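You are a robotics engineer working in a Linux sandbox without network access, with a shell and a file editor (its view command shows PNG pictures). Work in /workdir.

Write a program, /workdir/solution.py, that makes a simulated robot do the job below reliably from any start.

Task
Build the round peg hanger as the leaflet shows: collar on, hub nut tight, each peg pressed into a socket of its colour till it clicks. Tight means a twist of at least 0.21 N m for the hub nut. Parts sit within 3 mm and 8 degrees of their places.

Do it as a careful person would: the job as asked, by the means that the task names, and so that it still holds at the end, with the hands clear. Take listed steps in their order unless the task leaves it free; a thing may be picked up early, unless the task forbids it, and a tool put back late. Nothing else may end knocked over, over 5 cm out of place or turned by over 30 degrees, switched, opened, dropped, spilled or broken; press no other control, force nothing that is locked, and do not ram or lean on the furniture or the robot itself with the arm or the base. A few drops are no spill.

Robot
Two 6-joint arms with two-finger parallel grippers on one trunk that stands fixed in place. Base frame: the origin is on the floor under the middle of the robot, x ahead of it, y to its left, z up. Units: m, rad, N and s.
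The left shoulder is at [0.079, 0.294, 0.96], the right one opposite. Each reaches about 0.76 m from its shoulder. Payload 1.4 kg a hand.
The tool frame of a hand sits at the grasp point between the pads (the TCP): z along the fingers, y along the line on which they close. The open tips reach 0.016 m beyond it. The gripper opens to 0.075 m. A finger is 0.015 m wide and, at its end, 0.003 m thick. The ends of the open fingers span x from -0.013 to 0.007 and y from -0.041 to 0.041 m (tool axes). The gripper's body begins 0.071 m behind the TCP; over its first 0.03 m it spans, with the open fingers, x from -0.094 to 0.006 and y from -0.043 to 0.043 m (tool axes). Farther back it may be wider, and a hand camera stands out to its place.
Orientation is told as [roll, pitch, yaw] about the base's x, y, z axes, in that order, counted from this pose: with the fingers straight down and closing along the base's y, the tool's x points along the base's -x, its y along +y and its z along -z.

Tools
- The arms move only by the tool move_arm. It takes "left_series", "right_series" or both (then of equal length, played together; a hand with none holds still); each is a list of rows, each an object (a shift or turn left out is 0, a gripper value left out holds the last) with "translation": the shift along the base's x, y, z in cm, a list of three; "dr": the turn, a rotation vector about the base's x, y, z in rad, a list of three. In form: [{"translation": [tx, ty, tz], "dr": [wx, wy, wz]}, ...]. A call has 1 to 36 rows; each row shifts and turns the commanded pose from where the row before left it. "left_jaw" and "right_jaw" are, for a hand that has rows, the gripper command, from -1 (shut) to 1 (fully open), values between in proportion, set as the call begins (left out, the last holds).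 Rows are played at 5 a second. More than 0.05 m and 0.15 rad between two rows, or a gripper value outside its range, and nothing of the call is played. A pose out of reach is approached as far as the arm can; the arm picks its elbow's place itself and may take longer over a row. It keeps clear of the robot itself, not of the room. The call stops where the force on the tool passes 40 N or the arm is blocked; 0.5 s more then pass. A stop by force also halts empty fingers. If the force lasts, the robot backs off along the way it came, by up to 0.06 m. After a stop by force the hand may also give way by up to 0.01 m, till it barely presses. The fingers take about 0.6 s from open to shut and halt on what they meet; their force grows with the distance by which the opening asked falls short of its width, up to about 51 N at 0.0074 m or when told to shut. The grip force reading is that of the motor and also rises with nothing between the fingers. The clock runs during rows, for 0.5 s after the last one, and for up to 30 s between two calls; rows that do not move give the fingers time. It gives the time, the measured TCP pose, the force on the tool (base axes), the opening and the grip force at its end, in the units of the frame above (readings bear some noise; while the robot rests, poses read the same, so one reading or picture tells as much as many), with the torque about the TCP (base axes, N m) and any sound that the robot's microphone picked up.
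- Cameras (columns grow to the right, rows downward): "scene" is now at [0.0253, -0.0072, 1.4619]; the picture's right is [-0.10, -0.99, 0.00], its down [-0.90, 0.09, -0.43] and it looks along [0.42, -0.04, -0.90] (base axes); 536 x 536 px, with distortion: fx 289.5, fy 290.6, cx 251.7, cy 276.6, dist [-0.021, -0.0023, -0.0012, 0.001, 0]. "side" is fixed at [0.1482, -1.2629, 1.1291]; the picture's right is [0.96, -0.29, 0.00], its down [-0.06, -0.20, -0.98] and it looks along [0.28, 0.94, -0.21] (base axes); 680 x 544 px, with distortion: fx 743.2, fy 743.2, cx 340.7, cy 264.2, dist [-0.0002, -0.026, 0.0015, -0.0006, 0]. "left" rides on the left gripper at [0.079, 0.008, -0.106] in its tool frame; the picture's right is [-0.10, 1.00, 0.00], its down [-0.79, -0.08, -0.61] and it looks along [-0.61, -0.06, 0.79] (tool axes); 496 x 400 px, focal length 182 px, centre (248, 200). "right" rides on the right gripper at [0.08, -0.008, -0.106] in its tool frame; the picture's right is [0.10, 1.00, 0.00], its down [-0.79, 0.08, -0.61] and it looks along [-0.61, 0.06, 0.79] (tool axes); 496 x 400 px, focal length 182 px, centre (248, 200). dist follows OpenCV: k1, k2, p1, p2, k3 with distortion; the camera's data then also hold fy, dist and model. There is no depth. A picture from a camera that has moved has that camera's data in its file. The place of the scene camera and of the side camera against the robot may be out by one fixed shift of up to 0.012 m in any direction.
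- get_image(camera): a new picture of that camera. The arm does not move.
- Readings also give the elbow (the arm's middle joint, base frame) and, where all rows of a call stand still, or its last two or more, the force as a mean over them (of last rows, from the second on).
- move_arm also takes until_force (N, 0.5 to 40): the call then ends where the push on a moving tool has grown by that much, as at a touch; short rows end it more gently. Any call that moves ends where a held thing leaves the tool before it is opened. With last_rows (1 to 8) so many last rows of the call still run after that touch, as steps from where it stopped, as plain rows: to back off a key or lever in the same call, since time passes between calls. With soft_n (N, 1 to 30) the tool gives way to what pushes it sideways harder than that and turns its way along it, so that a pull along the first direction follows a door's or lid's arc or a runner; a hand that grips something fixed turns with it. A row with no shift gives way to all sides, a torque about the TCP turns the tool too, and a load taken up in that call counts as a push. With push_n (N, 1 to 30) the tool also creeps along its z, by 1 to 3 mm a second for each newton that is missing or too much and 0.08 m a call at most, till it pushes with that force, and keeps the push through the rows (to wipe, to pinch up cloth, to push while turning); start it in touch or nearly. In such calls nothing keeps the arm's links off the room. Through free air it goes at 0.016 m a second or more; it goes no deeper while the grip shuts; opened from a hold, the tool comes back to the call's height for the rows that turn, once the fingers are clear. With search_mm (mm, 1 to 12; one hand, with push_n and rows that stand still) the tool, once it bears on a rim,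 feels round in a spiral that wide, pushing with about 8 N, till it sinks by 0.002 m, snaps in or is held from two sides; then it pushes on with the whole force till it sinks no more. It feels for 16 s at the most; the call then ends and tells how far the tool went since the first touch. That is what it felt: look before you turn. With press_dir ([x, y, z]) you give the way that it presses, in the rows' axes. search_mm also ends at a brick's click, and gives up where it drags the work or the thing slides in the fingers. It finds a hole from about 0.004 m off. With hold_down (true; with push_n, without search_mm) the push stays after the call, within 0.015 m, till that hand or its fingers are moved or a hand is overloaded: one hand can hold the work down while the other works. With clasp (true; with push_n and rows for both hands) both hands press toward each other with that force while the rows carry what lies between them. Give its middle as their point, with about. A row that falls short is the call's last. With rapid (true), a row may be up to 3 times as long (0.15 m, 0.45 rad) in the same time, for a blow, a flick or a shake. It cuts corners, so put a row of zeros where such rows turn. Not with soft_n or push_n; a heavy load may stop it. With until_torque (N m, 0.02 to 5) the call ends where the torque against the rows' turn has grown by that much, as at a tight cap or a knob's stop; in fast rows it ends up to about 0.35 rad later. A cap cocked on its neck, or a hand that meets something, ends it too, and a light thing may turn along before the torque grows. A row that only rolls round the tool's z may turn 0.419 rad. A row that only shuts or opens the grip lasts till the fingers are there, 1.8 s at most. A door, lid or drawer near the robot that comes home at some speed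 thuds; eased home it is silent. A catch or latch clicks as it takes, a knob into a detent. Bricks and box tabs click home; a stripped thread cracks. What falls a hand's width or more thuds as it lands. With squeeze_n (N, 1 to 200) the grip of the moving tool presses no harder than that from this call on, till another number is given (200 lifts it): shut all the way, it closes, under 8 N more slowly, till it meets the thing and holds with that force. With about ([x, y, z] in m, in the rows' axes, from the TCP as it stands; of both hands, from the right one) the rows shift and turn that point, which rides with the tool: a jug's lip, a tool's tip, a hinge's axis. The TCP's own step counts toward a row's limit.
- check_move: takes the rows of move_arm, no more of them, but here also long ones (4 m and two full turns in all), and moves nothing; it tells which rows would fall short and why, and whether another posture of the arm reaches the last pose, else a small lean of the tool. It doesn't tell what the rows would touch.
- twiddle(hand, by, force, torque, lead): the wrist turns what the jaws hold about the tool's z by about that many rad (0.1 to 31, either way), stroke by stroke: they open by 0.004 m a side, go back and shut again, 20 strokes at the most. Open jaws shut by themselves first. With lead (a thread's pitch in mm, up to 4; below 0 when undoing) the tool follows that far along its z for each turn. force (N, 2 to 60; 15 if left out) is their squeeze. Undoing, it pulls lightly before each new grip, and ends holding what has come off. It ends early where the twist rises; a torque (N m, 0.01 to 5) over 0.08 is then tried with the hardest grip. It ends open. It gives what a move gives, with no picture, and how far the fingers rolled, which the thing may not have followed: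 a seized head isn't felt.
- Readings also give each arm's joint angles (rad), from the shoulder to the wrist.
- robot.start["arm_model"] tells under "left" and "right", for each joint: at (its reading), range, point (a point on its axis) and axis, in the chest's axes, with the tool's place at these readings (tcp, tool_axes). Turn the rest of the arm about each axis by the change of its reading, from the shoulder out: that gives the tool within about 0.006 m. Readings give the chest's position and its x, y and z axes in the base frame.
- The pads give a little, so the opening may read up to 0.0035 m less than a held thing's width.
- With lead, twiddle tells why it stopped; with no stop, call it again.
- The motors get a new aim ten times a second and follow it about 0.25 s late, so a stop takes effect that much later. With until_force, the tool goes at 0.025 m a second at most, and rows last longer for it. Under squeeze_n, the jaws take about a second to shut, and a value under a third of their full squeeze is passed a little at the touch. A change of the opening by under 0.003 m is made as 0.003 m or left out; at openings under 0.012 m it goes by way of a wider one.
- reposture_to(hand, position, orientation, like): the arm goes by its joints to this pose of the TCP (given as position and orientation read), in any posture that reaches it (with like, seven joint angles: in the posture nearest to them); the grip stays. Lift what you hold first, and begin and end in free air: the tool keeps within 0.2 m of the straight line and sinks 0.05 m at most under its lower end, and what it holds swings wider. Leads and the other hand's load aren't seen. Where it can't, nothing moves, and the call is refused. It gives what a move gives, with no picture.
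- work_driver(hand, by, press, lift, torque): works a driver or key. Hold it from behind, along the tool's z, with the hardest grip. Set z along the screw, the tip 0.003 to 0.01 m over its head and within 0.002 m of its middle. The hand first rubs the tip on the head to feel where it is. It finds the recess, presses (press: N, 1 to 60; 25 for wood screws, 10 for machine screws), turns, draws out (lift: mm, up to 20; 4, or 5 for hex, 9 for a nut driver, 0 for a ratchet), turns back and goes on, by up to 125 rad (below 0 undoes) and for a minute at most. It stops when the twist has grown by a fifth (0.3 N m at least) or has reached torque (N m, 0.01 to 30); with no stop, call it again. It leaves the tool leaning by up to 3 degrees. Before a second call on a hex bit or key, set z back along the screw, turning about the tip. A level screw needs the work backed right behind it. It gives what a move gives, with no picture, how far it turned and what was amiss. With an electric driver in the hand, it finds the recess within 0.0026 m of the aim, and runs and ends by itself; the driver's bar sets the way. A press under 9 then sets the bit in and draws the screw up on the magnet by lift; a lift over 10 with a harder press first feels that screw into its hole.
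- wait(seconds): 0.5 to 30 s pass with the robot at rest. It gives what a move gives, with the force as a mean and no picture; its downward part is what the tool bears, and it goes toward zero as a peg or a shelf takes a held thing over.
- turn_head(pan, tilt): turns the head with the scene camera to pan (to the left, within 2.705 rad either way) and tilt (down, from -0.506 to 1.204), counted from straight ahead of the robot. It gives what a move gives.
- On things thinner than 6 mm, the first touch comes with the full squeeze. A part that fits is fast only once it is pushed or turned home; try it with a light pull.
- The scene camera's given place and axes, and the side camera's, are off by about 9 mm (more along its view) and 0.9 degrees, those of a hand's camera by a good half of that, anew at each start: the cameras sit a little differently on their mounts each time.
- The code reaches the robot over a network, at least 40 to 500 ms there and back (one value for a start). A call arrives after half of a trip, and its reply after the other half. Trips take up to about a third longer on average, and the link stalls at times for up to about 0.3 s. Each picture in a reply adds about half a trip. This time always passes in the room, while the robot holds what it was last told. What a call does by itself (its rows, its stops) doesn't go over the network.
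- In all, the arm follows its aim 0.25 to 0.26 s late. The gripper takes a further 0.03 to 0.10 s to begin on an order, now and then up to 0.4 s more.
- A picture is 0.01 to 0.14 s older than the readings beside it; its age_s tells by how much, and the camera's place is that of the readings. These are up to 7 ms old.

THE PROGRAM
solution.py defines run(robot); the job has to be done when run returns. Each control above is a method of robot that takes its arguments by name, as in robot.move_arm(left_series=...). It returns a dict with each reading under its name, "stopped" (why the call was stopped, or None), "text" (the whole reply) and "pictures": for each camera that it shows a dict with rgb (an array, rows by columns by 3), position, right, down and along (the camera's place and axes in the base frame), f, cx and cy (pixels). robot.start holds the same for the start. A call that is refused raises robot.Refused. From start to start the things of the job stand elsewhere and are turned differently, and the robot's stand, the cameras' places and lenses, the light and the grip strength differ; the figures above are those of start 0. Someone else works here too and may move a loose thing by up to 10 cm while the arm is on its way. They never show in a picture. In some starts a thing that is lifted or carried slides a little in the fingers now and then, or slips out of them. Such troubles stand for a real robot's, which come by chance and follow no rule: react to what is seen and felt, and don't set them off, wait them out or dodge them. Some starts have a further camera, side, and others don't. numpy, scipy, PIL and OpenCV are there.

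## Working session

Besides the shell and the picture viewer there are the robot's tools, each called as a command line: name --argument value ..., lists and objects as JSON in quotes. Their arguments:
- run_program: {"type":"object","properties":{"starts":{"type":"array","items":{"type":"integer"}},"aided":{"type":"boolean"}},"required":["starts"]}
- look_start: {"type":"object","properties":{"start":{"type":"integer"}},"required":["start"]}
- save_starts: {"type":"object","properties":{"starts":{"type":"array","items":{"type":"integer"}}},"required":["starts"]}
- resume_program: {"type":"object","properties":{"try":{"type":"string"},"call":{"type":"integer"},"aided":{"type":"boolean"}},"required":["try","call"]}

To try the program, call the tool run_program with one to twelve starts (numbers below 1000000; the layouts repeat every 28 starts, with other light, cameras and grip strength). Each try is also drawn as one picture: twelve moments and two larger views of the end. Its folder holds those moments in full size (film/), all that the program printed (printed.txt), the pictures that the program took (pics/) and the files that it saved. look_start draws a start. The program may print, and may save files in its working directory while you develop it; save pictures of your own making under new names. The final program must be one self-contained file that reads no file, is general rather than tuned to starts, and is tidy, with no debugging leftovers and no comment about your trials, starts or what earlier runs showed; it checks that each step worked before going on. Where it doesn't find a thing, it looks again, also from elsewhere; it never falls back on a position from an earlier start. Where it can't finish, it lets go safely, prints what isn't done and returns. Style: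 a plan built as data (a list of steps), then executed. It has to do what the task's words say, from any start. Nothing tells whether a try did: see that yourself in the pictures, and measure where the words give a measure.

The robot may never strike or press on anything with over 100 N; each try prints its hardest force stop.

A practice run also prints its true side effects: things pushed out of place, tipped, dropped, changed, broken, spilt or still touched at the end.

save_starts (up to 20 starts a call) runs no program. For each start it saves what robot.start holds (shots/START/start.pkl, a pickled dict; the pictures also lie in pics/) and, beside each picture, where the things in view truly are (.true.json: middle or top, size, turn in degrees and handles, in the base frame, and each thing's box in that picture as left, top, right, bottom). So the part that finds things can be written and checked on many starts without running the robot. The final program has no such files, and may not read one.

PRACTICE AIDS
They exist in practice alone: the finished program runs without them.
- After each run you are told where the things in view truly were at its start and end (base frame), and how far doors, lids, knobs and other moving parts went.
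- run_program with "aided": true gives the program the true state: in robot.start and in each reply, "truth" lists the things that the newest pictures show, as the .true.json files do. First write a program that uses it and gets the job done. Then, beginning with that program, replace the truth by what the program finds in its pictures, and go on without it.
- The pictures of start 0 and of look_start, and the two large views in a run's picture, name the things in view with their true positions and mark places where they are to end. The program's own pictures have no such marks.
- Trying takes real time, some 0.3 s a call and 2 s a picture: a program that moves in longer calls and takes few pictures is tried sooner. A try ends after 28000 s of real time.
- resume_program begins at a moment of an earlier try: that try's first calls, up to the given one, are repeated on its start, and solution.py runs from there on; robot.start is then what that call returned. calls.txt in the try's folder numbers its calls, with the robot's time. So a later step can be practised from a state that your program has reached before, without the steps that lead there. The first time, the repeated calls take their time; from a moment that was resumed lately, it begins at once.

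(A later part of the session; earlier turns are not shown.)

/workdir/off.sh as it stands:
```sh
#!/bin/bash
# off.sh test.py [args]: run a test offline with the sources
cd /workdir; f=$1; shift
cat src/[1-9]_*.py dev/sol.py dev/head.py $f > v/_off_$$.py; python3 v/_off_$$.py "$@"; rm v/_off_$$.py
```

```bash
cd /workdir && cat src/5_arm.py && cat src/6_plan.py
```

```text
# ---------------------------------------------------------------- moving an arm

STIFFNESS = np.array([80.0, 80, 80, 10, 10, 10])
# A joint's give under load, in the motor and behind it; and how far friction holds it back.
GIVE = 1 / STIFFNESS + 1 / np.array([2000.0, 2000, 2000, 80, 80, 80])
LAG = np.array([4.0, 11, 10, 6, 7, 6]) / 1000
BACKLASH = np.array([0.004, 0, 0, 0, 0, 0])
ROW_SHIFT, ROW_TURN, MOST_ROWS = 0.046, 0.14, 36
SPARE_STRETCH, BLOCKED = 0.003, 0.010


class Arm:
    """One arm: its command (aim), its readings (q) and what its camera has told about their error."""

    def __init__(self, robot, hand):
        self.robot, self.hand = robot, hand
        self.take(robot.start)
        self.aim, self.in_step, self.opening, self.heard = self.q.copy(), False, FULL_OPENING, ''
        self.lag, self.way = np.array([LAG, LAG]), np.zeros(6)
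        self.offset, self.bend, self.checked, self.failed_at = np.zeros(3), np.zeros(6), False, []
        self.mount = self.told_mount = inv(View(robot.start['pictures'][hand]).told) @ read_pose(robot.start, hand)

    def take(self, reply):
        self.reply = reply
        self.q = read_joints(reply, self.hand)
        self.width = reply[self.hand + '_width']

    def view(self):
        return View(self.robot.get_image(camera=self.hand)['pictures'][self.hand])

    def fit_mount(self, view):
        """How far the camera sits off its told place on the hand, from the open fingers' outline, and how far to trust that."""
        def scene(poses):
            return [(finger_solids(self.width), poses[0], [0]), (body_solids(self.width), poses[0], [])], poses
        steps = spread(0.0135, 0.0015)
        start = self.told_mount @ match_outline(view, scene([self.told_mount])[0], 0, self.told_mount, grid(steps, steps, steps, [0], [0], [0]))[0]
        (mount,), found, sought = fit_poses(view, scene, [start], [[0.004] * 3 + [0.002] * 3], (3, 2.5, 2, 2), [self.told_mount])
        return untwist(inv(self.told_mount) @ mount), (found[0] / (sought[0] + 1)) ** 8

    def find_mount(self):
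        fits, weights = zip(self.fit_mount(View(self.robot.start['pictures'][self.hand])), self.fit_mount(self.view()))
        note('mounts', np.array(fits)[:, :3].ravel() * 1000, np.array(weights) ** .125 * 100)  # DEV
        self.mount = self.told_mount @ twist(np.average(fits, axis=0, weights=np.add(weights, 1e-9)))

    def tool(self, q=None):
        """The tool's true pose."""
        return shift(self.offset) @ forward(self.hand, (self.q if q is None else q) + self.bend)

    def motors(self, T):
        """The readings at which the tool truly is at T, and the stretch that is then left over."""
        q, spare = inverse(self.hand, shift(-self.offset) @ T, SPARE_STRETCH)
        return q - self.bend, spare

    def eased(self, T):
        """Tool poses turned about the TCP as far as the joints' limits ask."""
        for _ in range(3):
            near = self.tool(np.clip(self.motors(T)[0], LOW + 0.05, HIGH - 0.05))
            T = shift((T - near)[..., :3, 3]) @ near
        return T

    def correct(self, T):
        """Takes in that the tool truly is at T."""
        forearm = joint_frames(self.hand, self.q * [1, 1, 1, 0, 0, 0])[-1]
        self.bend[3:] = wrist_angles(inv(forearm) @ T @ inv(FLANGE)) - self.q[3:]
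        self.offset = self.offset + T[:3, 3] - self.tool()[:3, 3]
        self.checked = True

    def give(self, q, force, point):
        """How far the commands must lead the joints for a point of the tool to press down with this force."""
        return -force * jacobian(self.hand, q + self.bend, point)[..., 2] * GIVE

    def light_force(self, depth, point):
        """The force that would sink a point of the tool this far if nothing bore it."""
        return depth / (jacobian(self.hand, self.q + self.bend, point)[:, 2] ** 2 @ GIVE)

    def play(self, aims, opening=None, check=False):
        """Plays joint commands as rows, and raises Trouble if they would not be, or were not, followed to the end.

        An arm that is out of step is on its way out of a trouble, and may fall short.
        """
        self.opening = self.opening if opening is None else opening
        steps, last, self.heard = [], self.aim, ''
        for aim in np.clip(aims, LOW + 0.02, HIGH - 0.02):
            x = step_between(forward(self.hand, last), forward(self.hand, aim))
            count = int(max(norm(x[:3]) / ROW_SHIFT, norm(x[3:]) / ROW_TURN)) + 1
            steps += list(np.linspace(last, aim, count + 1)[1:])
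            last = aim
        for i in range(0, len(steps), MOST_ROWS):
            some = steps[i:i + MOST_ROWS]
            poses = forward(self.hand, np.array([self.aim] + some))
            # The robot takes shifts in tenths of a millimetre; finer ones would add up to a drift of its command.
            poses[:, :3, 3] = poses[:, :3, 3].round(4)
            rows = {self.hand + '_series': [{'translation': (100 * x[:3]).tolist(), 'dr': x[3:].tolist()} for x in map(step_between, poses, poses[1:])]}
            if check and any('fall short' in key for key in self.robot.check_move(**rows)):
                raise Trouble('the %s arm has no room to press there' % self.hand)
            self.take(self.robot.move_arm(**rows, **{self.hand + '_jaw': 2 * self.opening / FULL_OPENING - 1}))
            self.aim = some[-1]
            self.heard += self.reply.get('heard', '')
            fault = self.reply['stopped'] or next((key for key in self.reply if 'out of reach' in key), None)
            if fault and (self.in_step or self.reply['stopped']):
                self.aim, self.in_step = self.q.copy(), False
                raise Trouble(fault)

    def grip(self):
        self.play([self.aim] * 3, 0)

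    def let_go(self, opening):
        """Opens the fingers, but first takes any load off the arm, which would else spring forward."""
        if norm(step_between(forward(self.hand, self.q), forward(self.hand, self.aim))[:3]) > 0.018:
            self.play([self.q] * 2)
        self.play([self.q] * 3, opening)

    def twist_felt(self):
        return self.reply[self.hand + '_ft_torque'][2]

    def jump(self, T):
        """Goes to a pose by the joints, which also puts the robot's command in step with the aim."""
        q = self.motors(T)[0]
        T = forward(self.hand, q)
        angles = Rotation.from_matrix((T @ DOWN)[:3, :3]).as_euler('xyz')
        self.take(self.robot.reposture_to(hand=self.hand, position=T[:3, 3].tolist(), orientation=angles.tolist()))
        self.aim, self.in_step = (self.q.copy(), False) if self.reply['stopped'] else (q, True)

    def line(self, A, B, step, straight=True):
        """Tool poses along a move that starts and ends gently: straight, or as the joints swing."""
        qa, qb = self.motors(A)[0], self.motors(B)[0]
        count = int(1.4 * max(norm(B[:3, 3] - A[:3, 3]) / step, np.abs(qb - qa)[3:].max() / 0.13)) + 1
        t = np.arange(1, count + 1)[:, None] / count
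        t = t - 0.4 * np.sin(2 * np.pi * t) / (2 * np.pi)
        poses = self.tool(qa + (qb - qa) * t)
        if straight:
            poses[:, :3, 3] = A[:3, 3] + (B[:3, 3] - A[:3, 3]) * t
        return poses

    def led(self, path):
        """Commands for a path of joint angles. A joint that moves is led by what its friction holds back; one that rests is eased."""
        aims, last = [], self.q
        for q in path:
            moves = np.abs(q - last) > 0.0004
            self.way, last = np.where(moves, np.sign(q - last), self.way), np.where(moves, q, last)
            aims.append(q + self.way * (np.where(self.way > 0, self.lag[1], self.lag[0]) - 0.7 * LAG * (last == self.q)))
        return np.array(aims)

    def glide(self, path, opening=None):
        """Follows a path of joint angles through free air, and learns the friction from where it ends."""
        moved = np.abs(np.array(path) - self.q).max(0) > 0.001
        self.play(self.led(path), opening)
        for j in np.flatnonzero(moved):
            side = int(self.way[j] > 0)
            seen = np.clip(self.way[j] * (self.aim[j] - self.q[j]), -0.7 * LAG[j], 2.8 * LAG[j])
            self.lag[side, j] += 0.7 * (seen - self.lag[side, j])

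    def follow(self, path, opening=None):
        """Follows a path of tool poses. Where it would graze the robot's plate, it bulges out ahead."""
        paths = self.motors(shift(grid(np.arange(0, 0.031, 0.002), [0], [0]))[:, None] @ path)[0]
        gaps = plate_gap(apply(forward(self.hand, paths), hand_points(self.hand, max(self.opening, opening or 0)))).min(-1)
        enough = np.where(np.arange(len(path)) < len(path) - 1, 0.008, 0.001)
        self.glide(paths[np.minimum(gaps, enough).argmax(0), np.arange(len(path))], opening)

    def travel(self, poses, opening=None, step=0.04):
        self.follow(np.vstack([self.line(A, B, step) for A, B in zip([self.tool()] + poses, poses)]), opening)

    def miss(self, T, point):
        return apply(T, point) - apply(self.tool(), point)

    def nudge(self, T, point):
        """One short move that brings a point of the tool to where T puts it. Joints that would do more harm than good stay put."""
        goal = self.motors(T)[0]
        J = jacobian(self.hand, goal + self.bend, point) / [0.0003, 0.0003, 0.001, 0.02, 0.02, 0.03]
        used = np.array(list(itertools.product((0, 1), repeat=6)))
        A = used[:, :, None] * J
        left = (goal - self.q) @ J
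        steps = np.linalg.solve(A @ A.swapaxes(1, 2) + np.eye(6), (A @ left)[..., None])[..., 0]
        doubt = np.where(np.sign(steps) == self.way, 0.15 * LAG, 0.35 * LAG + BACKLASH) * used
        step = steps[np.argmin(((steps @ J - left) ** 2).sum(1) + doubt ** 2 @ (J ** 2).sum(1))]
        count = int(norm(self.miss(T, point)) / 0.012) + 1
        self.glide(np.linspace(self.q, self.q + step, count + 1)[1:])

    def settle(self, T, point):
        """Nudges till a point of the tool is near where T puts it. The longer that takes, the less near will do."""
        last = np.zeros(3)
        for tries in range(8):
            miss = self.miss(T, point)
            if norm(miss) < 0.0016 + 0.00012 * tries ** 2:
                return
            if miss @ last > BLOCKED ** 2:
                break
            self.nudge(T, point)
            note('nudge', miss * 1000, '->', self.miss(T, point) * 1000)  # DEV
            last = miss
        raise Trouble('something keeps the %s hand from its place' % self.hand)

    def slant(self, point):
        """How a point of the tool shifts, and the joints turn, for each metre that the shoulder alone lifts it."""
        shifts = jacobian(self.hand, self.q + self.bend, point)[1, :3]
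        return shifts / shifts[2], np.eye(6)[1] / shifts[2]

    def press(self, poses, forces, point):
        """Moves through tool poses while a point of the tool bears down with the given forces."""
        path = self.motors(np.array(poses))[0]
        self.play(self.led(path) + self.give(path, np.reshape(forces, (-1, 1)), point), check=np.max(forces) > 10)


# ---------------------------------------------------------------- choosing how to hold a part

TILTS = np.radians(np.r_[-180:-80:10, -80:80:5, 80:180:10])
BACKDROP_X = 0.178


def hold_at(height, face, tilt, pad):
    """The tool's pose in a part's frame, with a point of the pads on the part's axis."""
    return up(height) @ rz(face) @ ry(-np.asarray(tilt)) @ DOWN @ shift(-pad)


def holds_of(shape):
    """The ways to hold a part, and how awkward each one is in itself."""
    pad, face, tilt = grid(range(len(shape.pads)), shape.faces, TILTS).T
    return (hold_at(shape.grip_z, face, tilt, shape.pads[pad.astype(int)]),
            np.minimum(0.5 * ((tilt - shape.easy_tilt) / 0.6) ** 2, 3) + (face != 0) + shape.pad_costs[pad.astype(int)])


def pinch(margin, least, wanted):
    """A cost that is nothing with a wide margin, 1 with the least one and endless beyond."""
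    return np.where(margin < least, np.inf, ramp(margin, wanted, least) ** 2)


def box_gap(ends, points):
    return np.maximum(ends[0] - points, points - ends[1]).max(-1)


plate_gap = partial(box_gap, PLATE_ENDS)


def body_gap(arm, points):
    """How far points of a hand are from the robot's base and from the other arm."""
    columns = [np.maximum(norm(points[..., :2] - arm_base(hand)[:2], axis=-1) - COLUMN_RADIUS * (1 if hand == arm.hand else 2),
                          points[..., 2] - COLUMN_Z) for hand in SIDE]
    return np.min(columns + [plate_gap(points)], axis=0)


class Room:
    """What a hand has to keep clear of."""

    def __init__(self, work, without=None):
        self.bench = work.bench
        balls = [apply(work.bench, BENCH_BALLS), apply(work.frame('wheel'), WHEEL_BALLS)]
        balls += [apply(work.where(part), part.shape.balls) for part in work.parts if part.on in ('bench', 'wheel') and part is not without]
        self.balls, self.tops = cKDTree(np.vstack(balls)), np.array([some[some[:, 2].argmax()] for some in balls])

    def gaps(self, points):
        """For points in the base frame, the gap to the things around and the one to the top below."""
        P = apply(inv(self.bench), points)
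        x, _, z = np.moveaxis(P, -1, 0)
        things = self.balls.query(points, distance_upper_bound=0.04)[0] - BALL
        backdrop = np.maximum(BACKDROP_X - x, (z - 0.06 - 1.5 * (x - BACKDROP_X)) / 1.8)
        return np.minimum(things, backdrop), z - floor_at(P)

    def cost(self, arm, T, opening, force=0.0, rise=0.03):
        """How tight it is for an arm to stand at each of these tool poses, to press there and to rise from there."""
        shape, T = T.shape[:-2], T.reshape(-1, 4, 4)
        q, spare = arm.motors(T)
        cost = (pinch(np.minimum(spare, arm.motors(up(rise) @ T)[1]), 0.003, 0.04)
                + pinch(np.minimum(q - LOW, HIGH - q).min(1), 0.1, 0.35))
        ok = np.flatnonzero(cost < np.inf)
        hand = hand_points(arm.hand, opening)
        cost[ok] += np.where((T[ok, 2, :3] @ hand.T).min(1) + T[ok, 2, 3] < self.bench[2, 3] + 2 * TABLE_Z, np.inf, 0)
        ok = np.flatnonzero(cost < np.inf)
        pressing = q[ok] + arm.give(q[ok], force, np.array([0, 0, 0.03]))
        cost[ok] += (2 * pinch(body_gap(arm, apply(forward(arm.hand, pressing), hand)).min(1), 0.002, 0.03)
                     + pinch(np.minimum(pressing - LOW, HIGH - pressing).min(1), 0.03, 0.1))
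        ok = np.flatnonzero(cost < np.inf)
        things, floor = self.gaps(apply(T[ok], hand))
        floor = (floor - 0.002 * (hand[:, 2] < -0.02)).min(1)
        things = np.minimum(things.min(1), box_gap(BODY_ENDS, apply(inv(T[ok]), self.tops)).min(1) - BALL / 2)
        cost[ok] += (2 * ramp(things, 0.018, 0.0015) ** 2 + 8 * ramp(things, 0.008, 0.0015) ** 2 + ramp(floor, 0.003, 0.0005) ** 2
                     + 80 * pinch(np.minimum(things, floor + 0.001), -0.004, 0.0015))
        for failed in arm.failed_at:
            cost[ok] += 5 * ramp(norm(apply(T[ok], hand[::9]) - apply(failed, hand[::9]), axis=2).mean(1), 0.04, 0) ** 2
        return cost.reshape(shape)

    def view_cost(self, eyes, spot, earlier):
        """How badly a spot shows from each of these places: hidden, from too steep or too flat, or as in an earlier sight."""
        ends = apply(self.bench, disc(0.012, 0.004, 0.016, *spot[:2], sides=4) + [0, 0, floor_at(spot)])
        lines = eyes[:, None] - ends
        lines /= norm(lines, axis=2, keepdims=True)
        points = ends[:, None] + lines[:, :, None] * np.arange(0.004, 0.18, 0.008)[:, None]
        hidden = (np.min([*self.gaps(points), plate_gap(points)], axis=0) < 0).any(2)
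        cost = 6 * hidden.mean(1) + ((np.arccos(lines[:, 0, 2]) - 0.65) / 0.4) ** 2
        for sight in earlier:
            line = (self.bench @ inv(sight.poses[0]))[:3, 3] - ends[0]
            cost += 5 * ramp(lines[:, 0] @ line / norm(line), 0.3, 1)
        return cost

    def best_spins(self, arm, shape, places, spins, holds, force=0.0, watched=True):
        """For each place of a part and each hold: the least cost over the turns of the part, and that turn."""
        places = np.array(places)
        T = places[:, None, None] @ spins[:, None] @ holds
        cost = self.cost(arm, T, shape.opening, force) + (spins[:, 2, 1:2] / 0.2) ** 2
        if watched:
            ok = np.nonzero(cost < np.inf)
            eyes, spots = apply(T[ok], CAMERA[arm.hand]), apply(places, shape.middle / 2)[ok[0]]
            line = eyes + (spots - eyes) * np.linspace(0, 0.75, 16)[:, None, None]
            cost[ok] += 2 * ramp(np.minimum(self.gaps(line)[0], plate_gap(line)).min(0), 0.005, -0.003)
        return cost.min(1), spins[cost.argmin(1)]
```

```bash
cd /workdir && cat src/7_job.py && cat src/2_shapes.py
```

```text
# ---------------------------------------------------------------- getting about and seeing

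SAFE_Z, SAFE_RADIUS = 0.12, 0.25


class Station:
    """The robot at the work: moves its arms about and keeps the model of the work true to its pictures."""

    def __init__(self, robot):
        self.robot, self.work = robot, Work()
        self.arms = [Arm(robot, hand) for hand in SIDE]
        self.active, self.aimed_at, self.sights, self.seen_from_head = None, None, [], None

    def held(self, arm):
        return next((part for part in self.work.parts if part.on is arm), None)

    def raised(self, arm, T):
        """Tool poses lifted till the hand and what it holds pass over everything on the bench."""
        part = self.held(arm)
        points = np.vstack([hand_points(arm.hand, arm.opening)] + ([apply(part.pose, part.shape.balls)] if part else []))
        for _ in range(3):
            T = arm.eased(T)
            lowest = apply(T, points)[..., 2].min(-1) - BALL
            T = up(np.maximum(self.work.bench[2, 3] + SAFE_Z - lowest, 0)) @ T
        return T

    def way_out(self, arm, T):
        """The way from a tool pose to where the hand can swing freely: up, and if need be away from the arm's column."""
        T = self.raised(arm, T)
        out = (T[:3, 3] - arm_base(arm.hand)) * [1, 1, 0]
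        return [T] + [shift(out * (SAFE_RADIUS / norm(out) - 1)) @ T] * int(norm(out) < SAFE_RADIUS - 0.01)

    def fly(self, arm, T, opening=None):
        """Up, across and down to a tool pose, with the other arm out of the way."""
        if self.active is not arm:
            self.park()
        self.active = arm
        if not arm.in_step:
            self.rise(arm)
        out, back = [arm.tool()] + self.way_out(arm, arm.tool()), self.way_out(arm, T)[::-1] + [T]
        path = ([arm.line(A, B, 0.04) for A, B in zip(out, out[1:])] + [self.raised(arm, arm.line(out[-1], back[0], 0.04, straight=False))]
                + [arm.line(A, B, 0.03) for A, B in zip(back, back[1:])])
        arm.follow(np.vstack(path), opening)

    def rise(self, arm):
        arm.travel(self.way_out(arm, arm.tool()), step=0.02)
        if not arm.in_step:
            arm.jump(arm.tool())

    def rest_pose(self, arm):
        return shift(arm_base(arm.hand)) @ rz(0.85 * SIDE[arm.hand]) @ shift([0.28, 0, 0.02]) @ DOWN

    def park(self):
        if self.active:
            self.fly(self.active, self.rest_pose(self.active))
        self.active = None

    def glance(self, arm, part=None):
        """Takes a picture from a hand and lays the model over it; if that fits badly, it seeks the camera and the wheel anew."""
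        view, fair = arm.view(), []
        for searches in range(3):
            sight = Sight(self.work, view, arm.mount @ inv(arm.tool()) @ self.work.bench, [part] if part else [], arm)
            sight.balance()
            if searches or not arm.checked:
                sight.seek_camera()
                sight.balance()
            if searches > 1:
                sight.seek_wheel(0.12)
            sight.fit(WIDE_REACHES)
            jump = sight.tool()[:3, 3] - arm.tool()[:3, 3]
            note('look', searches, sight.found.astype(int), sight.sought.astype(int), 'jump', jump * 1000, 'wheel', untwist(sight.poses[1])[[0, 1, 5]] * 1000, *([untwist(inv(part.pose) @ sight.poses[2]) * 1000] if part else []))  # DEV
            keep(sight)  # DEV
            if sight.sound(0.55, 0.4) and norm(jump) < (0.03 if arm.checked and not sight.sound(0.7, 0.6) else 0.06):
                return sight
            fair += [sight] * (sight.sound(0.45, 0.25) and bool(norm(jump) < 0.012))
        if fair:
            return fair[0]
        raise Trouble('the %s camera does not make out the work' % arm.hand)

    def look(self, arm, part=None):
        """Corrects by a picture where a hand and the wheel are."""
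        sight = self.glance(arm, part)
        arm.correct(sight.tool())
        self.work.wheel = sight.poses[1]
        return sight

    def look_from_above(self):
        """A picture from the head with the arms out of the way; it tells where the wheel is."""
        self.park()
        for searches in range(2):
            view = View(self.robot.get_image(camera='scene')['pictures']['scene'])
            sight = Sight(self.work, view, self.seen_from_head)
            sight.balance()
            if searches:
                sight.seek_wheel(0.13)
            sight.fit((3, 2, 2, 2), wheel=0.005)
            note('head', sight.found.astype(int), sight.sought.astype(int), 'wheel', untwist(sight.poses[1])[[0, 1, 5]] * 1000)  # DEV
            keep(sight)  # DEV
            if sight.support(1) > 0.35:
                self.work.wheel = sight.poses[1]
                return sight
        raise Trouble('the wheel is not in sight')

    def look_toward(self, spot, distance, arms, earlier=()):
        """Looks at a spot of the bench from the pose that best shows it between the fingers."""
        yaw, tilt = grid(circle(24), np.radians(np.arange(-50, 51, 10))).T
        room, choices = Room(self.work), []
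        for arm in arms:
            aimed = self.work.bench @ shift(spot) @ hold_at(0, yaw, tilt, distance * inv(arm.mount)[:3, 2])
            poses = self.raised(arm, aimed)
            cost = (room.cost(arm, poses, FULL_OPENING, rise=0) + room.view_cost((poses @ inv(arm.mount))[:, :3, 3], np.array(spot), earlier)
                    + ((poses - aimed)[:, 2, 3] / 0.04) ** 2 + 0.5 * tilt ** 2 + 0.1 * arm.motors(poses)[0][:, 5] ** 2)
            choices.append((cost.min() + 0.5 * (arm is not self.active), arm, poses[cost.argmin()]))
        cost, arm, self.aimed_at = min(choices, key=lambda choice: choice[0])
        if cost == np.inf:
            raise Trouble('no hand can look there')
        self.fly(arm, self.aimed_at, FULL_OPENING)
        if not arm.checked:
            arm.find_mount()
        return self.look(arm)

    def survey(self):
        """Finds the work from the head, then checks each hand against it. An error that both hands share is the head's."""
        self.work = Work()
        for arm in self.arms:
            arm.jump(self.rest_pose(arm))
        for pan, tilt in ((0, 1.05), (-0.35, 0.95), (0.35, 0.95), (0, 0.75)):
            self.robot.turn_head(pan=pan, tilt=tilt)
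            view = View(self.robot.get_image(camera='scene')['pictures']['scene'])
            sight = self.work.find_bench(view)
            keep(sight)  # DEV
            if min(sight.support(0), sight.support(1)) > 0.35:
                break
        else:
            raise Trouble('the wheel and its mat are not in sight')
        seen = view.told @ sight.poses[0]
        self.work.bench = shift(seen[:3, 3]) @ rz(np.arctan2(seen[1, 0], seen[0, 0]))
        self.work.wheel, self.seen_from_head = sight.poses[1], sight.poses[0]
        self.work.read_racks(sight)
        note('bench', untwist(self.work.bench) * 1000, ''.join(p.kind[0] for p in self.work.parts))  # DEV
        self.sights = [sight] + [self.look_toward([0, 0.2 * SIDE[arm.hand], 0], 0.2, [arm]) for arm in self.arms[::-1]]
        shared = np.mean([arm.offset for arm in self.arms], axis=0)
        self.work.bench = shift(-shared) @ self.work.bench
        for arm in self.arms:
            arm.offset = arm.offset - shared

    def examine(self, part, spot):
        """Looks closely for a loose part at a spot or beside it, and then from another side."""
        def seen(sights, near):
            fit, pose = make_out(sights, part.shape, near)
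            gap = Room(self.work, part).gaps(apply(self.work.bench @ pose, part.shape.balls))[0].min()
            return Guess(fit * ramp(gap, -0.006, -0.001), pose)
        for _ in range(2):
            sights = [self.look_toward(spot, 0.12, self.arms)]
            spots = [spot] + [other for other in likely_spots(sights, part.kind)[:2] if 0.015 < norm(other - spot) < 0.15]
            guess = max((seen(sights, near) for near in spots), key=fit_of)
            spot, aimed = apply(guess.pose, part.shape.middle), spot
            note('find', part.kind, aimed[:2] * 1000, 'fit %.2f' % guess.fit, spot * 1000, 'axis', guess.pose[:3, 2] * 100)  # DEV
            if guess.fit < FAIR_FIT or norm(spot - aimed) < 0.04:
                break
        for _ in range(2 if guess.fit > POOR_FIT else 0):
            sights.append(self.look_toward(spot, 0.12, self.arms, sights))
            both = seen([sights[0], sights[-1]], spot)
            note('find', part.kind, aimed[:2] * 1000, 'fit %.2f' % both.fit, apply(both.pose, part.shape.middle) * 1000, 'axis', both.pose[:3, 2] * 100, 'two')  # DEV
            if both.fit > guess.fit - 0.2:
                return both
        return Guess(guess.fit - 0.25, guess.pose)

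    def find(self, part):
        """Finds a loose part: by the latest pictures, else by new ones from the head and from all over the bench."""
        tried, best = [], Guess(0, None)
        for area in [None, 'all'] + list(grid([-0.08, 0.08], [0, 0.2, -0.2, 0.38, -0.38], [0])):
            if area is not None:
                self.sights = [self.look_from_above() if isinstance(area, str) else self.look_toward(area, 0.2, self.arms)]
            fresh = [spot for spot in likely_spots(self.sights, part.kind) if all(norm(spot - old) > 0.02 for old in tried)]
            for spot in fresh[:2]:
                tried.append(spot)
                best = max(best, self.examine(part, spot), key=fit_of)
                if best.fit > FAIR_FIT + (part.kind != 'nut') * max(0.2 - 0.04 * len(tried), 0):
                    part.doubts = int(part.shape.leans(best.pose))
                    return part.put('bench', best.pose)
        raise Trouble('the %s part is nowhere to be seen' % part.kind)
# ---------------------------------------------------------------- the kit and the hand, as convex solids

def disc(radius, z0, z1, x=0.0, y=0.0, sides=16):
    rim = np.tile(circle(sides), 2)
    return np.column_stack([x + radius * np.cos(rim), y + radius * np.sin(rim), np.repeat([z0, z1], sides)])


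def box(x0, x1, y0, y1, z0, z1):
    return grid([x0, x1], [y0, y1], [z0, z1])


# Both the bench's frame and the wheel's lie on the mat, in the middle of their thing.
MAT_X, MAT_Y, TABLE_Z, RACK_Z = 0.149, 0.379, -0.008, 0.012
HUB_Z, SOCKET_Z, STUD_Z, THREAD_PITCH = 0.012, 0.0155, 0.0435, 0.00125
RING_HEIGHT, STEM, THREAD_START = 0.016, 0.010, 0.035
SNUG_Z = HUB_Z + RING_HEIGHT
RACK_ROWS = (-0.075, 0.005, 0.085)
RACK_HOLES = shift(grid(RACK_ROWS, [-0.332, -0.277, -0.222, 0.222, 0.277, 0.332], [RACK_Z]))
COLOURS = ('white', 'red', 'yellow', 'blue')
SOCKETS = ([(COLOURS[1 + i % 3], shift(apply(rz(a), [0.128, 0, SOCKET_Z]))) for i, a in enumerate(circle(12))]
           + [('white', shift(apply(rz(a + np.pi / 6), [0.068, 0, SOCKET_Z]))) for a in circle(6)])
# Every place on the wheel, with the kind of part that belongs there.
SEATS = [('collar', up(HUB_Z)), ('nut', up(THREAD_START))] + SOCKETS

BENCH = ([('wood', box(-MAT_X - 0.025, MAT_X + 0.03, -MAT_Y - 0.05, MAT_Y + 0.03, TABLE_Z, TABLE_Z)),
          ('mat', box(-MAT_X, MAT_X, -MAT_Y, MAT_Y, 0, 0))]
         + [('wood', box(x - 0.0118, x + 0.0118, s * 0.2003, s * 0.3537, 0, RACK_Z)) for s in (1, -1) for x in RACK_ROWS])
RIM_PIECE = np.vstack([apply(rz(a), grid([0.1246, 0.132], [0], [0, 0.0102])) for a in circle(36)[:2]])
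WHEEL = ([('teal', apply(rz(a), RIM_PIECE)) for a in circle(36)]
         + [('teal', apply(rz(a + np.pi / 6), box(0, 0.128, -0.0031, 0.0031, 0, 0.010))) for a in circle(6)]
         + [('teal', disc(0.0177, 0, HUB_Z, sides=24))]
         + [('teal', disc(0.0089, 0, 0.0145, *T[:2, 3])) for _, T in SOCKETS]
         + [(colour, disc(0.0092, 0.0148, SOCKET_Z, *T[:2, 3])) for colour, T in SOCKETS]
         + [('hole', disc(0.0032, SOCKET_Z, SOCKET_Z, *T[:2, 3], sides=10)) for _, T in SOCKETS])
STUD = [[('teal', disc(0.004, HUB_Z, 0.026, sides=12))], [('steel', disc(0.004, SNUG_Z, STUD_Z, sides=12))]]

# For keeping clear, things are filled with balls of this radius.
BALL = 0.007
BENCH_BALLS = np.vstack([grid([x - 0.005, x + 0.005], s * np.arange(0.206, 0.35, 0.006), [RACK_Z - BALL])
                         for s in (1, -1) for x in RACK_ROWS])
WHEEL_BALLS = np.vstack([apply(rz(circle(120)), [0.128, 0, 0.004]), grid([0], [0], np.arange(0.005, STUD_Z - 0.004, 0.004))]
                        + [apply(rz(a + np.pi / 6), grid(np.arange(0.006, 0.128, 0.006), [0], [0.003])) for a in circle(6)]
                        + [disc(0.003, SOCKET_Z - BALL, 0, *T[:2, 3], sides=4) for _, T in SOCKETS])


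def floor_at(P):
    """The height of the mat or the table under points of the bench."""
    return np.where((np.abs(P[..., 0]) < MAT_X + 0.002) & (np.abs(P[..., 1]) < MAT_Y + 0.002), 0, TABLE_Z)


class Peg:
    """A peg about the seat of its flange. Its stem points down z and its legs spread along y."""
    opening, widths, clicks, patience = 0.036, (0.008, 0.026), True, 2
    # Points of the pads by which it may be held, and how much less sure each grip is.
    pads, pad_costs = np.array([[-0.003, 0, 0], [0.003, 0, 0.012]]), np.array([0, 4])
    tip = np.array([0, 0, -STEM])
    spins = rz(circle(2))
    easy_tilt = np.radians(18)
    core, surround = 0.004, 0.05
    faces = [0, np.pi / 2]
    # Turns in which it may be found, and in which it may be laid down.
    found_in = np.array([rz(a) @ ry(np.pi / 2) @ rz(face) for face in faces for a in circle(36)])
    laid_in = found_in[:36:3]

    def __init__(self, colour):
        size = 1.25 if colour == 'white' else 1.0
        legs = [[(s * 0.0066, 0.033), (s * 0.0098, 0.0045), (s * 0.008, 0.0045), (0, 0.036)] for s in (1, -1)]
        head = [(s * y, z) for s in (1, -1) for y, z in ((0.0036, 0.060), (0.0066, 0.0445), (0.0066, 0.033))]
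        slabs = [size * np.array([[x, y, z] for x in (-0.0058, 0.0058) for y, z in side]) for side in legs + [head]]
        pieces = [disc(0.0028, -STEM, 0, sides=10), disc(0.0062, 0, 0.002, sides=12), disc(0.002, 0, 0.035 * size, sides=6)]
        self.material, self.body = colour, [(colour, points) for points in pieces + slabs]
        self.top, self.grip_z, self.middle = 0.060 * size, 0.048 * size, np.array([0, 0, 0.027 * size])
        self.balls = np.vstack([grid([0], [0], np.linspace(-0.004, self.top - 0.005, 14)),
                                grid(np.array([-1, 1]) * (0.0058 * size - 0.0038), [0], [self.top - 0.0051]),
                                grid([0], [-0.004 * size, 0.004 * size], np.linspace(0.006, 0.02, 3))])

    def solids(self, eye, sunk):
        return self.body[1:] if sunk else self.body

    def entry(self, place):
        """How far above its place the part begins to go in."""
        return STEM

    def leans(self, T):
        """Whether a loose part may be propped on something, so that its tilt is in doubt."""
        return False

    def favour(self, T):
        """How much likelier than others a loose pose is, on the scale of a picture's fit."""
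        return -0.1 * abs(T[2, 2])


class Ring:
    """The collar or the nut, about the middle of its underside."""
    opening, widths, clicks, patience = 0.042, (0.022, 0.033), False, 1
    pads, pad_costs = np.array([[0, 0, 0.007], [0, 0, 0.010], [0.002, 0, 0.012]]), np.array([0, 1.5, 3.5])
    tip = np.zeros(3)
    easy_tilt = np.radians(15)
    core, surround = 0.009, 0.022
    top, grip_z, middle = RING_HEIGHT, 0.011, np.array([0, 0, RING_HEIGHT / 2])
    faces = [0]
    laid_in = np.array([np.eye(4)] + [rz(a) @ ry(np.pi / 2) for a in circle(12)])

    def __init__(self, material, radius, boss):
        self.material, self.boss = material, boss
        self.spins = rz(circle(72 if boss else 36))
        tilts = (0.45, 0.85, np.pi / 2) + (2.6,) * (boss > 0)
        self.found_in = np.array([np.eye(4)] + [rz(a) @ ry(tilt) for a in circle(12) for tilt in tilts] + [DOWN] * (boss > 0))
        if not boss:
            self.spins = np.vstack([self.spins, self.spins @ up(RING_HEIGHT) @ DOWN])
        self.drums = [(0.009, 0, boss)] * (boss > 0) + [(radius, boss, RING_HEIGHT)]
        self.balls = disc(radius - BALL, BALL, RING_HEIGHT - BALL, sides=8)

    def solids(self, eye, sunk):
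        solids = []
        for radius, z0, z1 in self.drums[::1 if eye[2] > self.boss else -1]:
            solids.append((self.material, disc(radius, z0, z1, sides=24)))
            solids += [('face', disc(radius, z, z, sides=24)) for z, shows in ((z0, eye[2] < z0), (z1, eye[2] > z1)) if shows]
        ends = [z for z, shows in ((0, eye[2] < 0), (RING_HEIGHT, eye[2] > RING_HEIGHT)) if shows and not sunk]
        return solids + [('hole', disc(0.0043, z, z, sides=12)) for z in ends]

    def entry(self, place):
        return STUD_Z - place[2, 3]

    def leans(self, T):
        beside_mat = floor_at(apply(T, self.middle)) < floor_at(apply(T, disc(0.018, 0, RING_HEIGHT))).max()
        return bool(beside_mat or 0.25 < abs(T[2, 2]) < 0.9999)

    def favour(self, T):
        return 0.07 * (T[2, 2] > 0.9999 and not self.leans(T)) - 0.04 * (self.boss > 0 and T[2, 2] < -0.3)


SHAPES = {'collar': Ring('black', 0.015, 0), 'nut': Ring('orange', 0.014, 0.005), **{colour: Peg(colour) for colour in COLOURS}}

# Sections of a finger as its camera sees it: z, front x, back x, thickness. And along its back edge: z, x, thickness.
FINGER = np.array([[15.5, 5.5, 3.5, 0.2], [12, 7, -3.7, 1.4], [2, 7, -12.8, 3.4], [-12, 7, -22.2, 5.6],
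                   [-26, 7, -30.1, 11.1], [-40, 7, -41, 17.1], [-54, 7, -55, 22.8], [-60, 7, -85, 23]]) / 1000
FINGER_BACK = np.array([[15.5, -3.4, 0], [12, -7, 0.5], [2, -17, 2], [-12, -30, 5],
                        [-26, -42, 9], [-40, -59, 16], [-50, -94, 23], [-60, -94, 23]]) / 1000
CAMERA = {hand: np.array([0.079, 0.008 * side, -0.106]) for hand, side in SIDE.items()}
BODY_ENDS = np.array([[-0.094, -0.044, -0.16], [0.006, 0.044, -0.061]])
FULL_OPENING = 0.075
# The robot's own base: the corners of its plate, and the columns that bear the arms.
PLATE_ENDS, COLUMN_RADIUS, COLUMN_Z = np.array([[-0.3, -0.434, 0.79], [0.166, 0.434, 0.861]]), 0.07, 1.1
PLATE = [('unknown', grid(*(PLATE_ENDS + [[0], [0.008]]).T))]


def finger_sections(width):
    """Triangles across each finger, from the tip back."""
    return np.array([[[[x, s * (width / 2 + y), z] for x, y in ((front, thick), (front, -0.001), (back, -0.001))]
                      for z, front, back, thick in FINGER] for s in (1, -1)])


def finger_solids(width):
    return [('hand', np.vstack(cuts[i:i + 2])) for cuts in finger_sections(width) for i in range(len(cuts) - 1)]


def body_solids(width):
    half = max(width / 2 + 0.032, 0.052)
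    return [('unknown', box(-0.094, 0.009, -half, half, -0.1, -0.050))]


def hand_points(hand, width):
    """Points on the outside of the fingers, the gripper's body and the camera."""
    backs = [[[[x, s * (width / 2 + y), z] for y in (0, thick)] for z, x, thick in FINGER_BACK] for s in (1, -1)]
    cuts = np.concatenate([finger_sections(width)[:, :, :2], backs], 2)
    cuts = np.concatenate([cuts, (cuts[:, 1:] + cuts[:, :-1]) / 2], 1).reshape(-1, 4, 3)
    fingers = np.vstack([cuts[:, 1], cuts[:, 2]] + [np.linspace(a, d, int(norm(a - d) / 0.016) + 2) for a, _, _, d in cuts])
    heels = grid([-0.094, -0.085, -0.068], np.outer([-1, 1], width / 2 + np.array([0, 0.012, 0.023])).ravel(), [-0.048])
    body = np.vstack([grid(np.linspace(-0.094, 0.006, 10), spread(0.044, 0.011), [-0.061]), disc(0.043, -0.1, -0.16, -0.054, sides=8)])
    boom = grid([0.025, 0.04, 0.055], [0], [-0.1])
    camera = CAMERA[hand] + apply(ry(-0.66), lattice(0.0115, 0.0115, 0.0115, 0.0115))
    return np.vstack([fingers, heels, body, boom, camera])
```

```bash
cd /workdir && cat v/tr.py; cat n.sh; cat st.py; cat dev/head.py; ./off.sh v/tr.py 3.5 028 2>&1 | tail -40; ls runs | tail -15
```

```text
# tr.py thr runs: truth against belief for held parts (mm, bench axes | true tilt/believed tilt); prints carries whose error passes thr
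thr=float(sys.argv[1]); allE=[]
for r in sys.argv[2:]:
  for d in sorted(glob.glob(f'runs/{r}*')):
    D=load(d+'/log.pkl'); L=int(d.split('start')[1]); last={n:b for c,n,b in D['sights'] if n is not None}; cur=None; print('#',d); rows={}
    for n,b in last.items():
        if n not in D.get('truth',{}): continue
        s=pickle.loads(b); part=[p for p in s.work.parts if p.on is s.arm and s.arm is not None]
        if not part or not s.sound(.5,.3): continue
        p=part[0]; sh=SHAPES[p.kind]; T=shift(centre(L))@inv(s.poses[0])@s.arm.mount@p.pose
        mid=apply(T,[0,0,(sh.top-STEM)/2 if isinstance(sh,Peg) else .008]); t=min(D['truth'][n],key=lambda t:norm(np.array(t['centre'])-mid)); e=(np.array(t['centre'])-mid)*1000
        if norm(e)>25: continue
        rows.setdefault((s.work.parts.index(p),p.kind),[]).append((n,*e,t['tilt'],np.degrees(lean(T))))
    for (k,kind),R in rows.items():
        R=np.array(R); i=min(1,len(R)-1); allE.append(R[i,1:])
        if max(norm(R[i,1:4]),abs(R[i,4]-R[i,5]))>thr: print(int(R[0,0]),kind[:3],*['(%.0f %.0f %.0f|%.0f/%.0f)'%tuple(R[j,1:]) for j in (0,1,2,3,5) if j<len(R)])
    del D
allE=np.array(allE); print(len(allE),'median',np.median(allE,0),'mad',1.48*np.median(np.abs(allE-np.median(allE,0)),0))
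#!/bin/bash
# n.sh run from to [grep -v pattern]: the notes between two calls
awk -v a=$2 -v b=$3 '$1>=a && $1<=b' /workdir/runs/$1*/notes.txt | grep -v -E "${4:-zzzz}" | sed 's/  */ /g; s/\[ /[/g; s/; the commanded.*//; s/(the readings.*//' | cut -c1-${W:-170}
# st.py runs... : one line for each part that was carried
import sys,re,glob
for r in sys.argv[1:]:
  for f in sorted(glob.glob(f'/workdir/runs/{r}*/notes.txt')):
    print('#',f.split('/')[3]); out=''
    for l in open(f):
        w=re.sub(r'[\[\],]',' ',l).split()
        if len(w)<3: continue
        k=w[2]
        if k=='way':
            print(out) if out else 0; out='%s %s%s t%s c%s>%s '%(w[0],w[3][:3],w[4][0].upper(),w[w.index('tilt')+1],w[6],w[w.index('tilt')-1])
        elif k=='off': x,y,z=map(float,w[3:6]); out+=('(%.0f,%.0f,%.1f)'%(x,y,z) if z<1 else '.')
        elif k=='wiggle': out+='W'
        elif k=='press': out+=' P%d%s'%(float(w[3]),'S' if 'snap' in l else '')
        elif k=='pressed': out+='=%s '%w[5]
        elif k=='seat': out+=' h%s/%s'%(w[6],w[8])
        elif k=='in' and float(w[5])-float(w[4])>.1: out+=' slid%s/%s(%s)'%(w[4],w[5],','.join(w[6:9]))
        elif k=='TROUBLE': out+=' !'+('stop'+w[w.index('N')-1]+'N' if 'limit at' in l else ' '.join(w[3:])[-34:])
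        elif k=='find': out+=' find'+w[7]
    print(out)
import pickle,json,time,glob,sys
from PIL import Image
np.set_printoptions(precision=2,suppress=True,linewidth=220)
C=json.load(open('dev/centres.json'))
def truth(s):
    T={}
    for f in glob.glob(f'shots/{s}/pics/*.true.json'):
        d=json.load(open(f))
        for t in (d if isinstance(d,list) else d.get('things',d)):
            if 'hub' in t['name']: T[t['name'][4:]]=np.array(t['centre'])
    return T
COL=[dict(r='red',b='blue',w='white',y='yellow')[c] for c in 'yyyrrrybbbrbwwwwww']
def centre(s): return np.array([C[str(s%28)][0]-.005,C[str(s%28)][1],.748])
def note(*a): print(*a)
def keep(s): pass
def load(run):
    f=glob.glob(f'runs/{run}*/log.pkl')[0] if not run.endswith('.pkl') else run
    D=pickle.load(open(f,'rb'))
    fs=sorted((g for g in glob.glob(f[:-7]+'pics/*.png') if '/000_' not in g),key=lambda g:int(g.split('/')[-1].split('_')[0]))
    for k,g in zip(sorted(D.get('pictures',{})),fs[-len(D.get('pictures',{})):]): D['pictures'][k]['file']=g
    return D
def rgb_of(p): return cv2.imdecode(p['png'],1) if 'png' in p else np.array(Image.open(p['file']).convert('RGB'))
def picture(D,n):
    p=dict(D['pictures'][n]); p['rgb']=rgb_of(p); return p
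def sights(D,want=None):
    out=[]
    for call,n,s in D['sights']:
        if want is not None and n not in want: continue
        s=pickle.loads(s); s.number=n
        for p in s.work.parts: p.shape=SHAPES[p.kind]
        if n in D['pictures']:
            s.view=View(picture(D,n)); s.balance()
            out.append(s)
    return out
def draw(s,scale=2,crop=None,edges=True):
    im=cv2.resize(np.clip(s.view.rgb,0,255).astype(np.uint8),None,fx=scale,fy=scale,interpolation=cv2.INTER_CUBIC)
    if edges:
        P,n,i,o,ow=s.paint().edges(2.5)
        for u,v in (s.view.pixels(P)+.5)*scale-.5: im[int(round(v)),int(round(u))]=(255,0,255)
    if crop is not None:
        l,t,r,b=[int(c*scale) for c in crop]; im=im[max(t,0):b,max(l,0):r]
    return im
def sheet(ims,out,cols):
    h=max(i.shape[0] for i in ims); w=max(i.shape[1] for i in ims)
    W=np.zeros((h*((len(ims)+cols-1)//cols),w*cols,3),np.uint8)
    for k,im in enumerate(ims): W[k//cols*h:k//cols*h+im.shape[0],k%cols*w:k%cols*w+im.shape[1]]=im
    Image.fromarray(W).save(out)
def scatter(sets,xr,yr,title='',size=330,step=10,ystep=None):
    im=np.full((size,size,3),255,np.uint8)
    f=lambda x,y:(int((x-xr[0])/(xr[1]-xr[0])*size),int(size-(y-yr[0])/(yr[1]-yr[0])*size))
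    ystep=ystep or step
    for x in np.arange(np.ceil(xr[0]/step),xr[1]/step)*step: cv2.line(im,f(x,yr[0]),f(x,yr[1]),(120,)*3 if abs(x)<1e-9 else (225,)*3)
    for y in np.arange(np.ceil(yr[0]/ystep),yr[1]/ystep)*ystep: cv2.line(im,f(xr[0],y),f(xr[1],y),(120,)*3 if abs(y)<1e-9 else (225,)*3)
    for (xs,ys),c in zip(sets,[(220,0,0),(0,0,220),(0,150,0),(200,120,0),(150,0,150),(0,150,150)]*3):
        for x,y in zip(xs,ys): cv2.circle(im,f(x,y),1,c,-1)
    cv2.putText(im,title,(4,14),0,.45,(0,0,0)); cv2.rectangle(im,(0,0),(size-1,size-1),(0,0,0))
    return im
def revive(blob,pic):
    s=pickle.loads(blob); s.view=View({**pic,'rgb':rgb_of(pic)})
    for p in s.work.parts: p.shape=SHAPES[p.kind]
    s.balance(); return s
class _R: pass
def job_at(D,L,call):
    """A Job with the work as the last sight up to this call has it."""
    r=_R(); r.start=pickle.load(open(f'shots/{L%28}/start.pkl','rb')); job=Job(r)
    s=pickle.loads([b for c,n,b in D['sights'] if c<=call][-1]); job.work=s.work
    for p in s.work.parts: p.shape=SHAPES[p.kind]
    if s.arm is not None:
        s.arm.robot=r; job.arms=[s.arm if a.hand==s.arm.hand else a for a in job.arms]; job.active=s.arm
    return job
# runs/028_start534
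387 red (5 2 -3|1/1) (-3 2 2|1/1) (1 -0 0|2/2) (-2 0 1|2/2) (-2 0 0|2/2)
676 blu (-2 -2 2|1/0) (-3 -2 2|0/0) (-3 -2 1|0/0) (-3 -1 1|0/0)
# runs/028_start545
532 yel (-1 -1 1|1/1) (-3 -0 2|1/0) (-3 1 2|1/1) (-3 1 2|0/0)
636 blu (-2 1 2|1/0) (-3 -2 5|2/1) (-4 -2 6|2/0) (-3 -2 6|2/0) (-4 -3 6|2/1)
# runs/028_start546
61 nut (-0 -0 -1|15/1) (-1 -1 -0|15/1) (-0 -1 0|0/0) (-0 -0 0|0/0) (0 1 0|0/0)
# runs/028_start549
543 yel (-2 1 1|1/1) (-3 1 2|1/0) (-3 2 2|1/1) (-3 1 2|1/0) (-3 1 2|1/1)
654 blu (-2 -3 2|1/0) (-4 -3 4|0/0) (-4 -2 3|0/0) (-3 -1 2|1/0) (0 0 -1|1/1)
# runs/028_start553
58 nut (1 -2 -2|86/89) (0 -2 -3|87/90) (-0 -0 4|2/1) (0 0 3|2/1) (0 -0 3|3/1)
565 yel (1 -2 -10|2/1) (1 -2 -10|3/0) (0 0 -10|4/2) (-0 -0 -10|5/3) (0 0 -10|6/4)
# runs/028_start555
392 red (-0 -0 0|1/1) (-3 0 2|1/1) (-2 -0 1|0/0) (-2 0 1|0/0)
417 red (2 1 -10|4/1) (0 0 -10|3/0) (1 -0 -11|3/0) (-1 -1 -11|4/1) (-1 -1 -10|5/1)
# runs/028_start556
66 nut (5 3 -4|0/0) (5 3 -4|0/0) (4 3 -4|0/0) (4 3 -4|0/0) (4 4 -4|0/0)
760 blu (-1 -3 4|1/1) (-4 -3 6|1/0) (-4 -3 6|1/0) (-3 -3 6|0/0) (-4 -3 6|2/1)
# runs/028_start581
66 nut (-0 -2 -0|85/89) (0 -2 -1|86/90) (0 -1 -2|4/1) (-0 -2 -3|4/0) (0 -2 -2|0/1)
# runs/028_start609
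65 nut (-2 -1 -0|94/90) (-2 -0 -0|94/89) (1 2 1|2/2) (0 2 0|1/0) (-1 3 0|2/1)
# runs/028_start637
63 nut (-0 -0 1|93/89) (-0 0 0|94/90) (-2 1 10|4/2) (-2 2 10|5/0) (-2 2 9|6/0)
277 whi (-0 3 -4|2/1) (-1 3 -4|2/0) (-0 0 -3|2/0) (-1 0 -4|2/0) (-0 1 -3|2/0)
142 median [-0.02  0.17  0.06  1.    0.3 ] mad [0.53 0.92 0.46 0.   0.21]
027_start519
027_start524
027_start525
027_start529
027_start530
028_start534
028_start545
028_start546
028_start549
028_start553
028_start555
028_start556
028_start581
028_start609
028_start637
```

```bash
cd /workdir && ./n.sh 028_start555 400 520 "look|nudge" | head -90; ./n.sh 028_start553 550 600 "look|nudge" | head -40
```

```text
400 659 off [-0.6 -0.3 -1.1] lean [-0.1 -0.1]
402 664 reply move_arm {'heard': 'snap'}
402 664 press 14.0 snap [-10.9, -4.0, 1.3]
405 666 seat red 2 high -0.4 fit 0.69
405 666 == red peg 2
405 666 way red right cost 0.7 [-75. 277. 12.] to wheel 11 tilt 55 hold [-1.7 0. 45.5]
414 678 grip width 12.5 [0.4 1.4 -1.8 -13.9 6.1 -3.4]
419 687 in hand 0.56 0.70 [7.4 1.8 105. ] aside 0.2
421 689 off [1.5 -1. 9.2] lean [-0.3 0. ]
423 690 off [4.5 -0.4 9. ] lean [-1. -0.2]
425 692 off [5.7 -0.3 8.9] lean [-1.2 0. ]
427 693 off [5.7 -0.3 8.9] lean [-1.2 -0.4]
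429 694 off [5.8 -0.3 8.9] lean [-1.2 -0.3]
431 696 off [5.8 -0.3 8.9] lean [-1.3 -0.3]
433 698 off [11.6 0.4 8.1] lean [-2.4 -0.2]
435 700 in hand 0.70 0.85 [-0.5 3.5 200. ] aside -0.8
437 702 off [0.9 1.5 0.7] lean [0.3 -0.4]
439 703 off [1.4 1.4 0.9] lean [0.2 0.1]
441 704 off [1.4 1.4 0.9] lean [0.2 0.5]
443 706 off [1.4 1.4 0.8] lean [0.2 0.8]
445 707 off [1.5 1.5 0.8] lean [0.2 1.2]
447 708 off [1.4 0.8 1.3] lean [-0.2 1.6]
449 711 off [1.9 0.9 0.5] lean [-0.4 1.8]
451 712 off [-1.7 0.6 0. ] lean [0.9 0.1]
453 713 off [1.2 0.4 2.1] lean [0.2 0.5]
455 716 off [-1.2 -0.3 -4.6] lean [1. 0.7]
457 720 press 14.0 [-2.1, 0.5, 4.8]
458 720 off [4.4 -0.4 -6.1] lean [-1. 0.]
458 720 pressed [4.4 -0.4 3.9]
460 724 press 20.0 [-0.8, 0.7, 4.1]
461 724 off [5.5 -0.4 -6.4] lean [-1.3 0.1]
461 724 pressed [5.5 -0.4 3.6]
463 728 press 26.0 [1.8, -1.5, -2.9]
464 728 off [4.8 -0.4 -6.5] lean [-1.1 -0.2]
464 728 pressed [4.8 -0.4 3.5]
466 732 reply move_arm {'stopped in row 11 (right hand)': 'the arm was blocked
466 732 TROUBLE stopped in row 11 (right hand): the arm was blocked
475 745 seat red 11 high -0.8 fit 0.28
477 750 seat red 11 high 0.8 fit 0.29
479 756 find red [-12. -168.] fit 0.73 [-6. -172.1 6.2] axis [98.9 -14.9 -0.4]
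481 762 find red [-12. -168.] fit 0.74 [-4.9 -172.6 8.3] axis [98. -17.3 10. ] two
481 762 way red right cost 17.4 [-31.3 -167.9 5.6] to bench None tilt 90 hold [-12. 0. 51.]
483 771 again fit 0.72 [0.5 0.3 0. ]
485 774 again fit 0.74 [-0.8 0.3 0. ]
488 777 again fit 0.79 [-0.3 -0.5 0. ]
488 777 grip width 11.0 [-1.4 -0.5 -1.6 0.4 -9.5 0.8]
498 801 head [417 121] [604 229] wheel [-8. -2.4 -44.3]
500 804 find red [-96. -180.] fit 0.77 [-99.1 -173.7 6.2] axis [-51.8 84.9 -10. ]
502 812 find red [-96. -180.] fit 0.64 [-102.4 -172.4 13.5] axis [-49.5 86. -12.5] two
502 812 way red right cost 5.4 [-89. -195.6 16.8] to wheel 5 tilt 75 hold [-10.8 0. 54. ]
504 817 again fit 0.70 [0.3 1. 0. ]
506 820 again fit 0.82 [0.3 -1.3 0. ]
510 823 again fit 0.81 [2.3 1.3 0. ]
510 823 grip width 10.9 [0.7 -0.8 -0.8 -4.6 3.1 -2.2]
513 833 TROUBLE the right camera does not make out the work
515 836 way red right cost 0.7 [50.2 0. 23.4] to wheel 8 tilt 75 hold [-9.8 0. 54.5]
520 843 in hand 0.62 0.65 [5.8 -3.3 -295. ] aside -0.5
552 857 seat yellow 6 high 2.0 fit 0.77
552 857 == yellow peg 4
552 857 way yellow right cost 1.9 [-75. -222. 12.] to wheel 9 tilt 5 hold [-3. 0. 47.7]
562 869 grip width 12.9 [-0.5 1.4 -1.3 2.5 -5.4 1.8]
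567 878 in hand 0.46 0.62 [3. -4. 135.] aside -1.8
569 880 off [-3.1 -4.6 10.9] lean [1.9 1.2]
571 881 off [-3. -4.4 10.9] lean [2.2 1.9]
573 882 off [-2.9 -4.4 10.9] lean [2.6 2. ]
575 884 off [-2.8 -4.3 10.9] lean [3.3 2.3]
577 885 off [-2.6 -4.2 11. ] lean [4. 2.6]
579 886 off [-2.6 -4. 11. ] lean [4.2 3.1]
581 888 off [-2.2 -3.8 10.9] lean [6.1 4.3]
583 890 in hand 0.66 0.73 [-10.2 3.6 170. ] aside 0.0
585 892 off [-2.3 0. -0.1] lean [1.5 0.4]
587 893 off [-1.6 -0.3 -0.1] lean [1.6 0.4]
589 894 off [2. 0.6 0.5] lean [1.1 0.3]
591 895 off [2.7 1.5 -0.4] lean [1. 0.2]
593 896 off [4.4 1.9 3. ] lean [1.3 0.4]
595 898 off [3.1 1.1 2.6] lean [1.6 0.5]
597 900 off [1.4 0.2 -2.3] lean [2.6 1. ]
599 903 reply move_arm {'heard': 'snap'}
599 903 press 14.0 snap [1.1, -1.0, 5.3]
```

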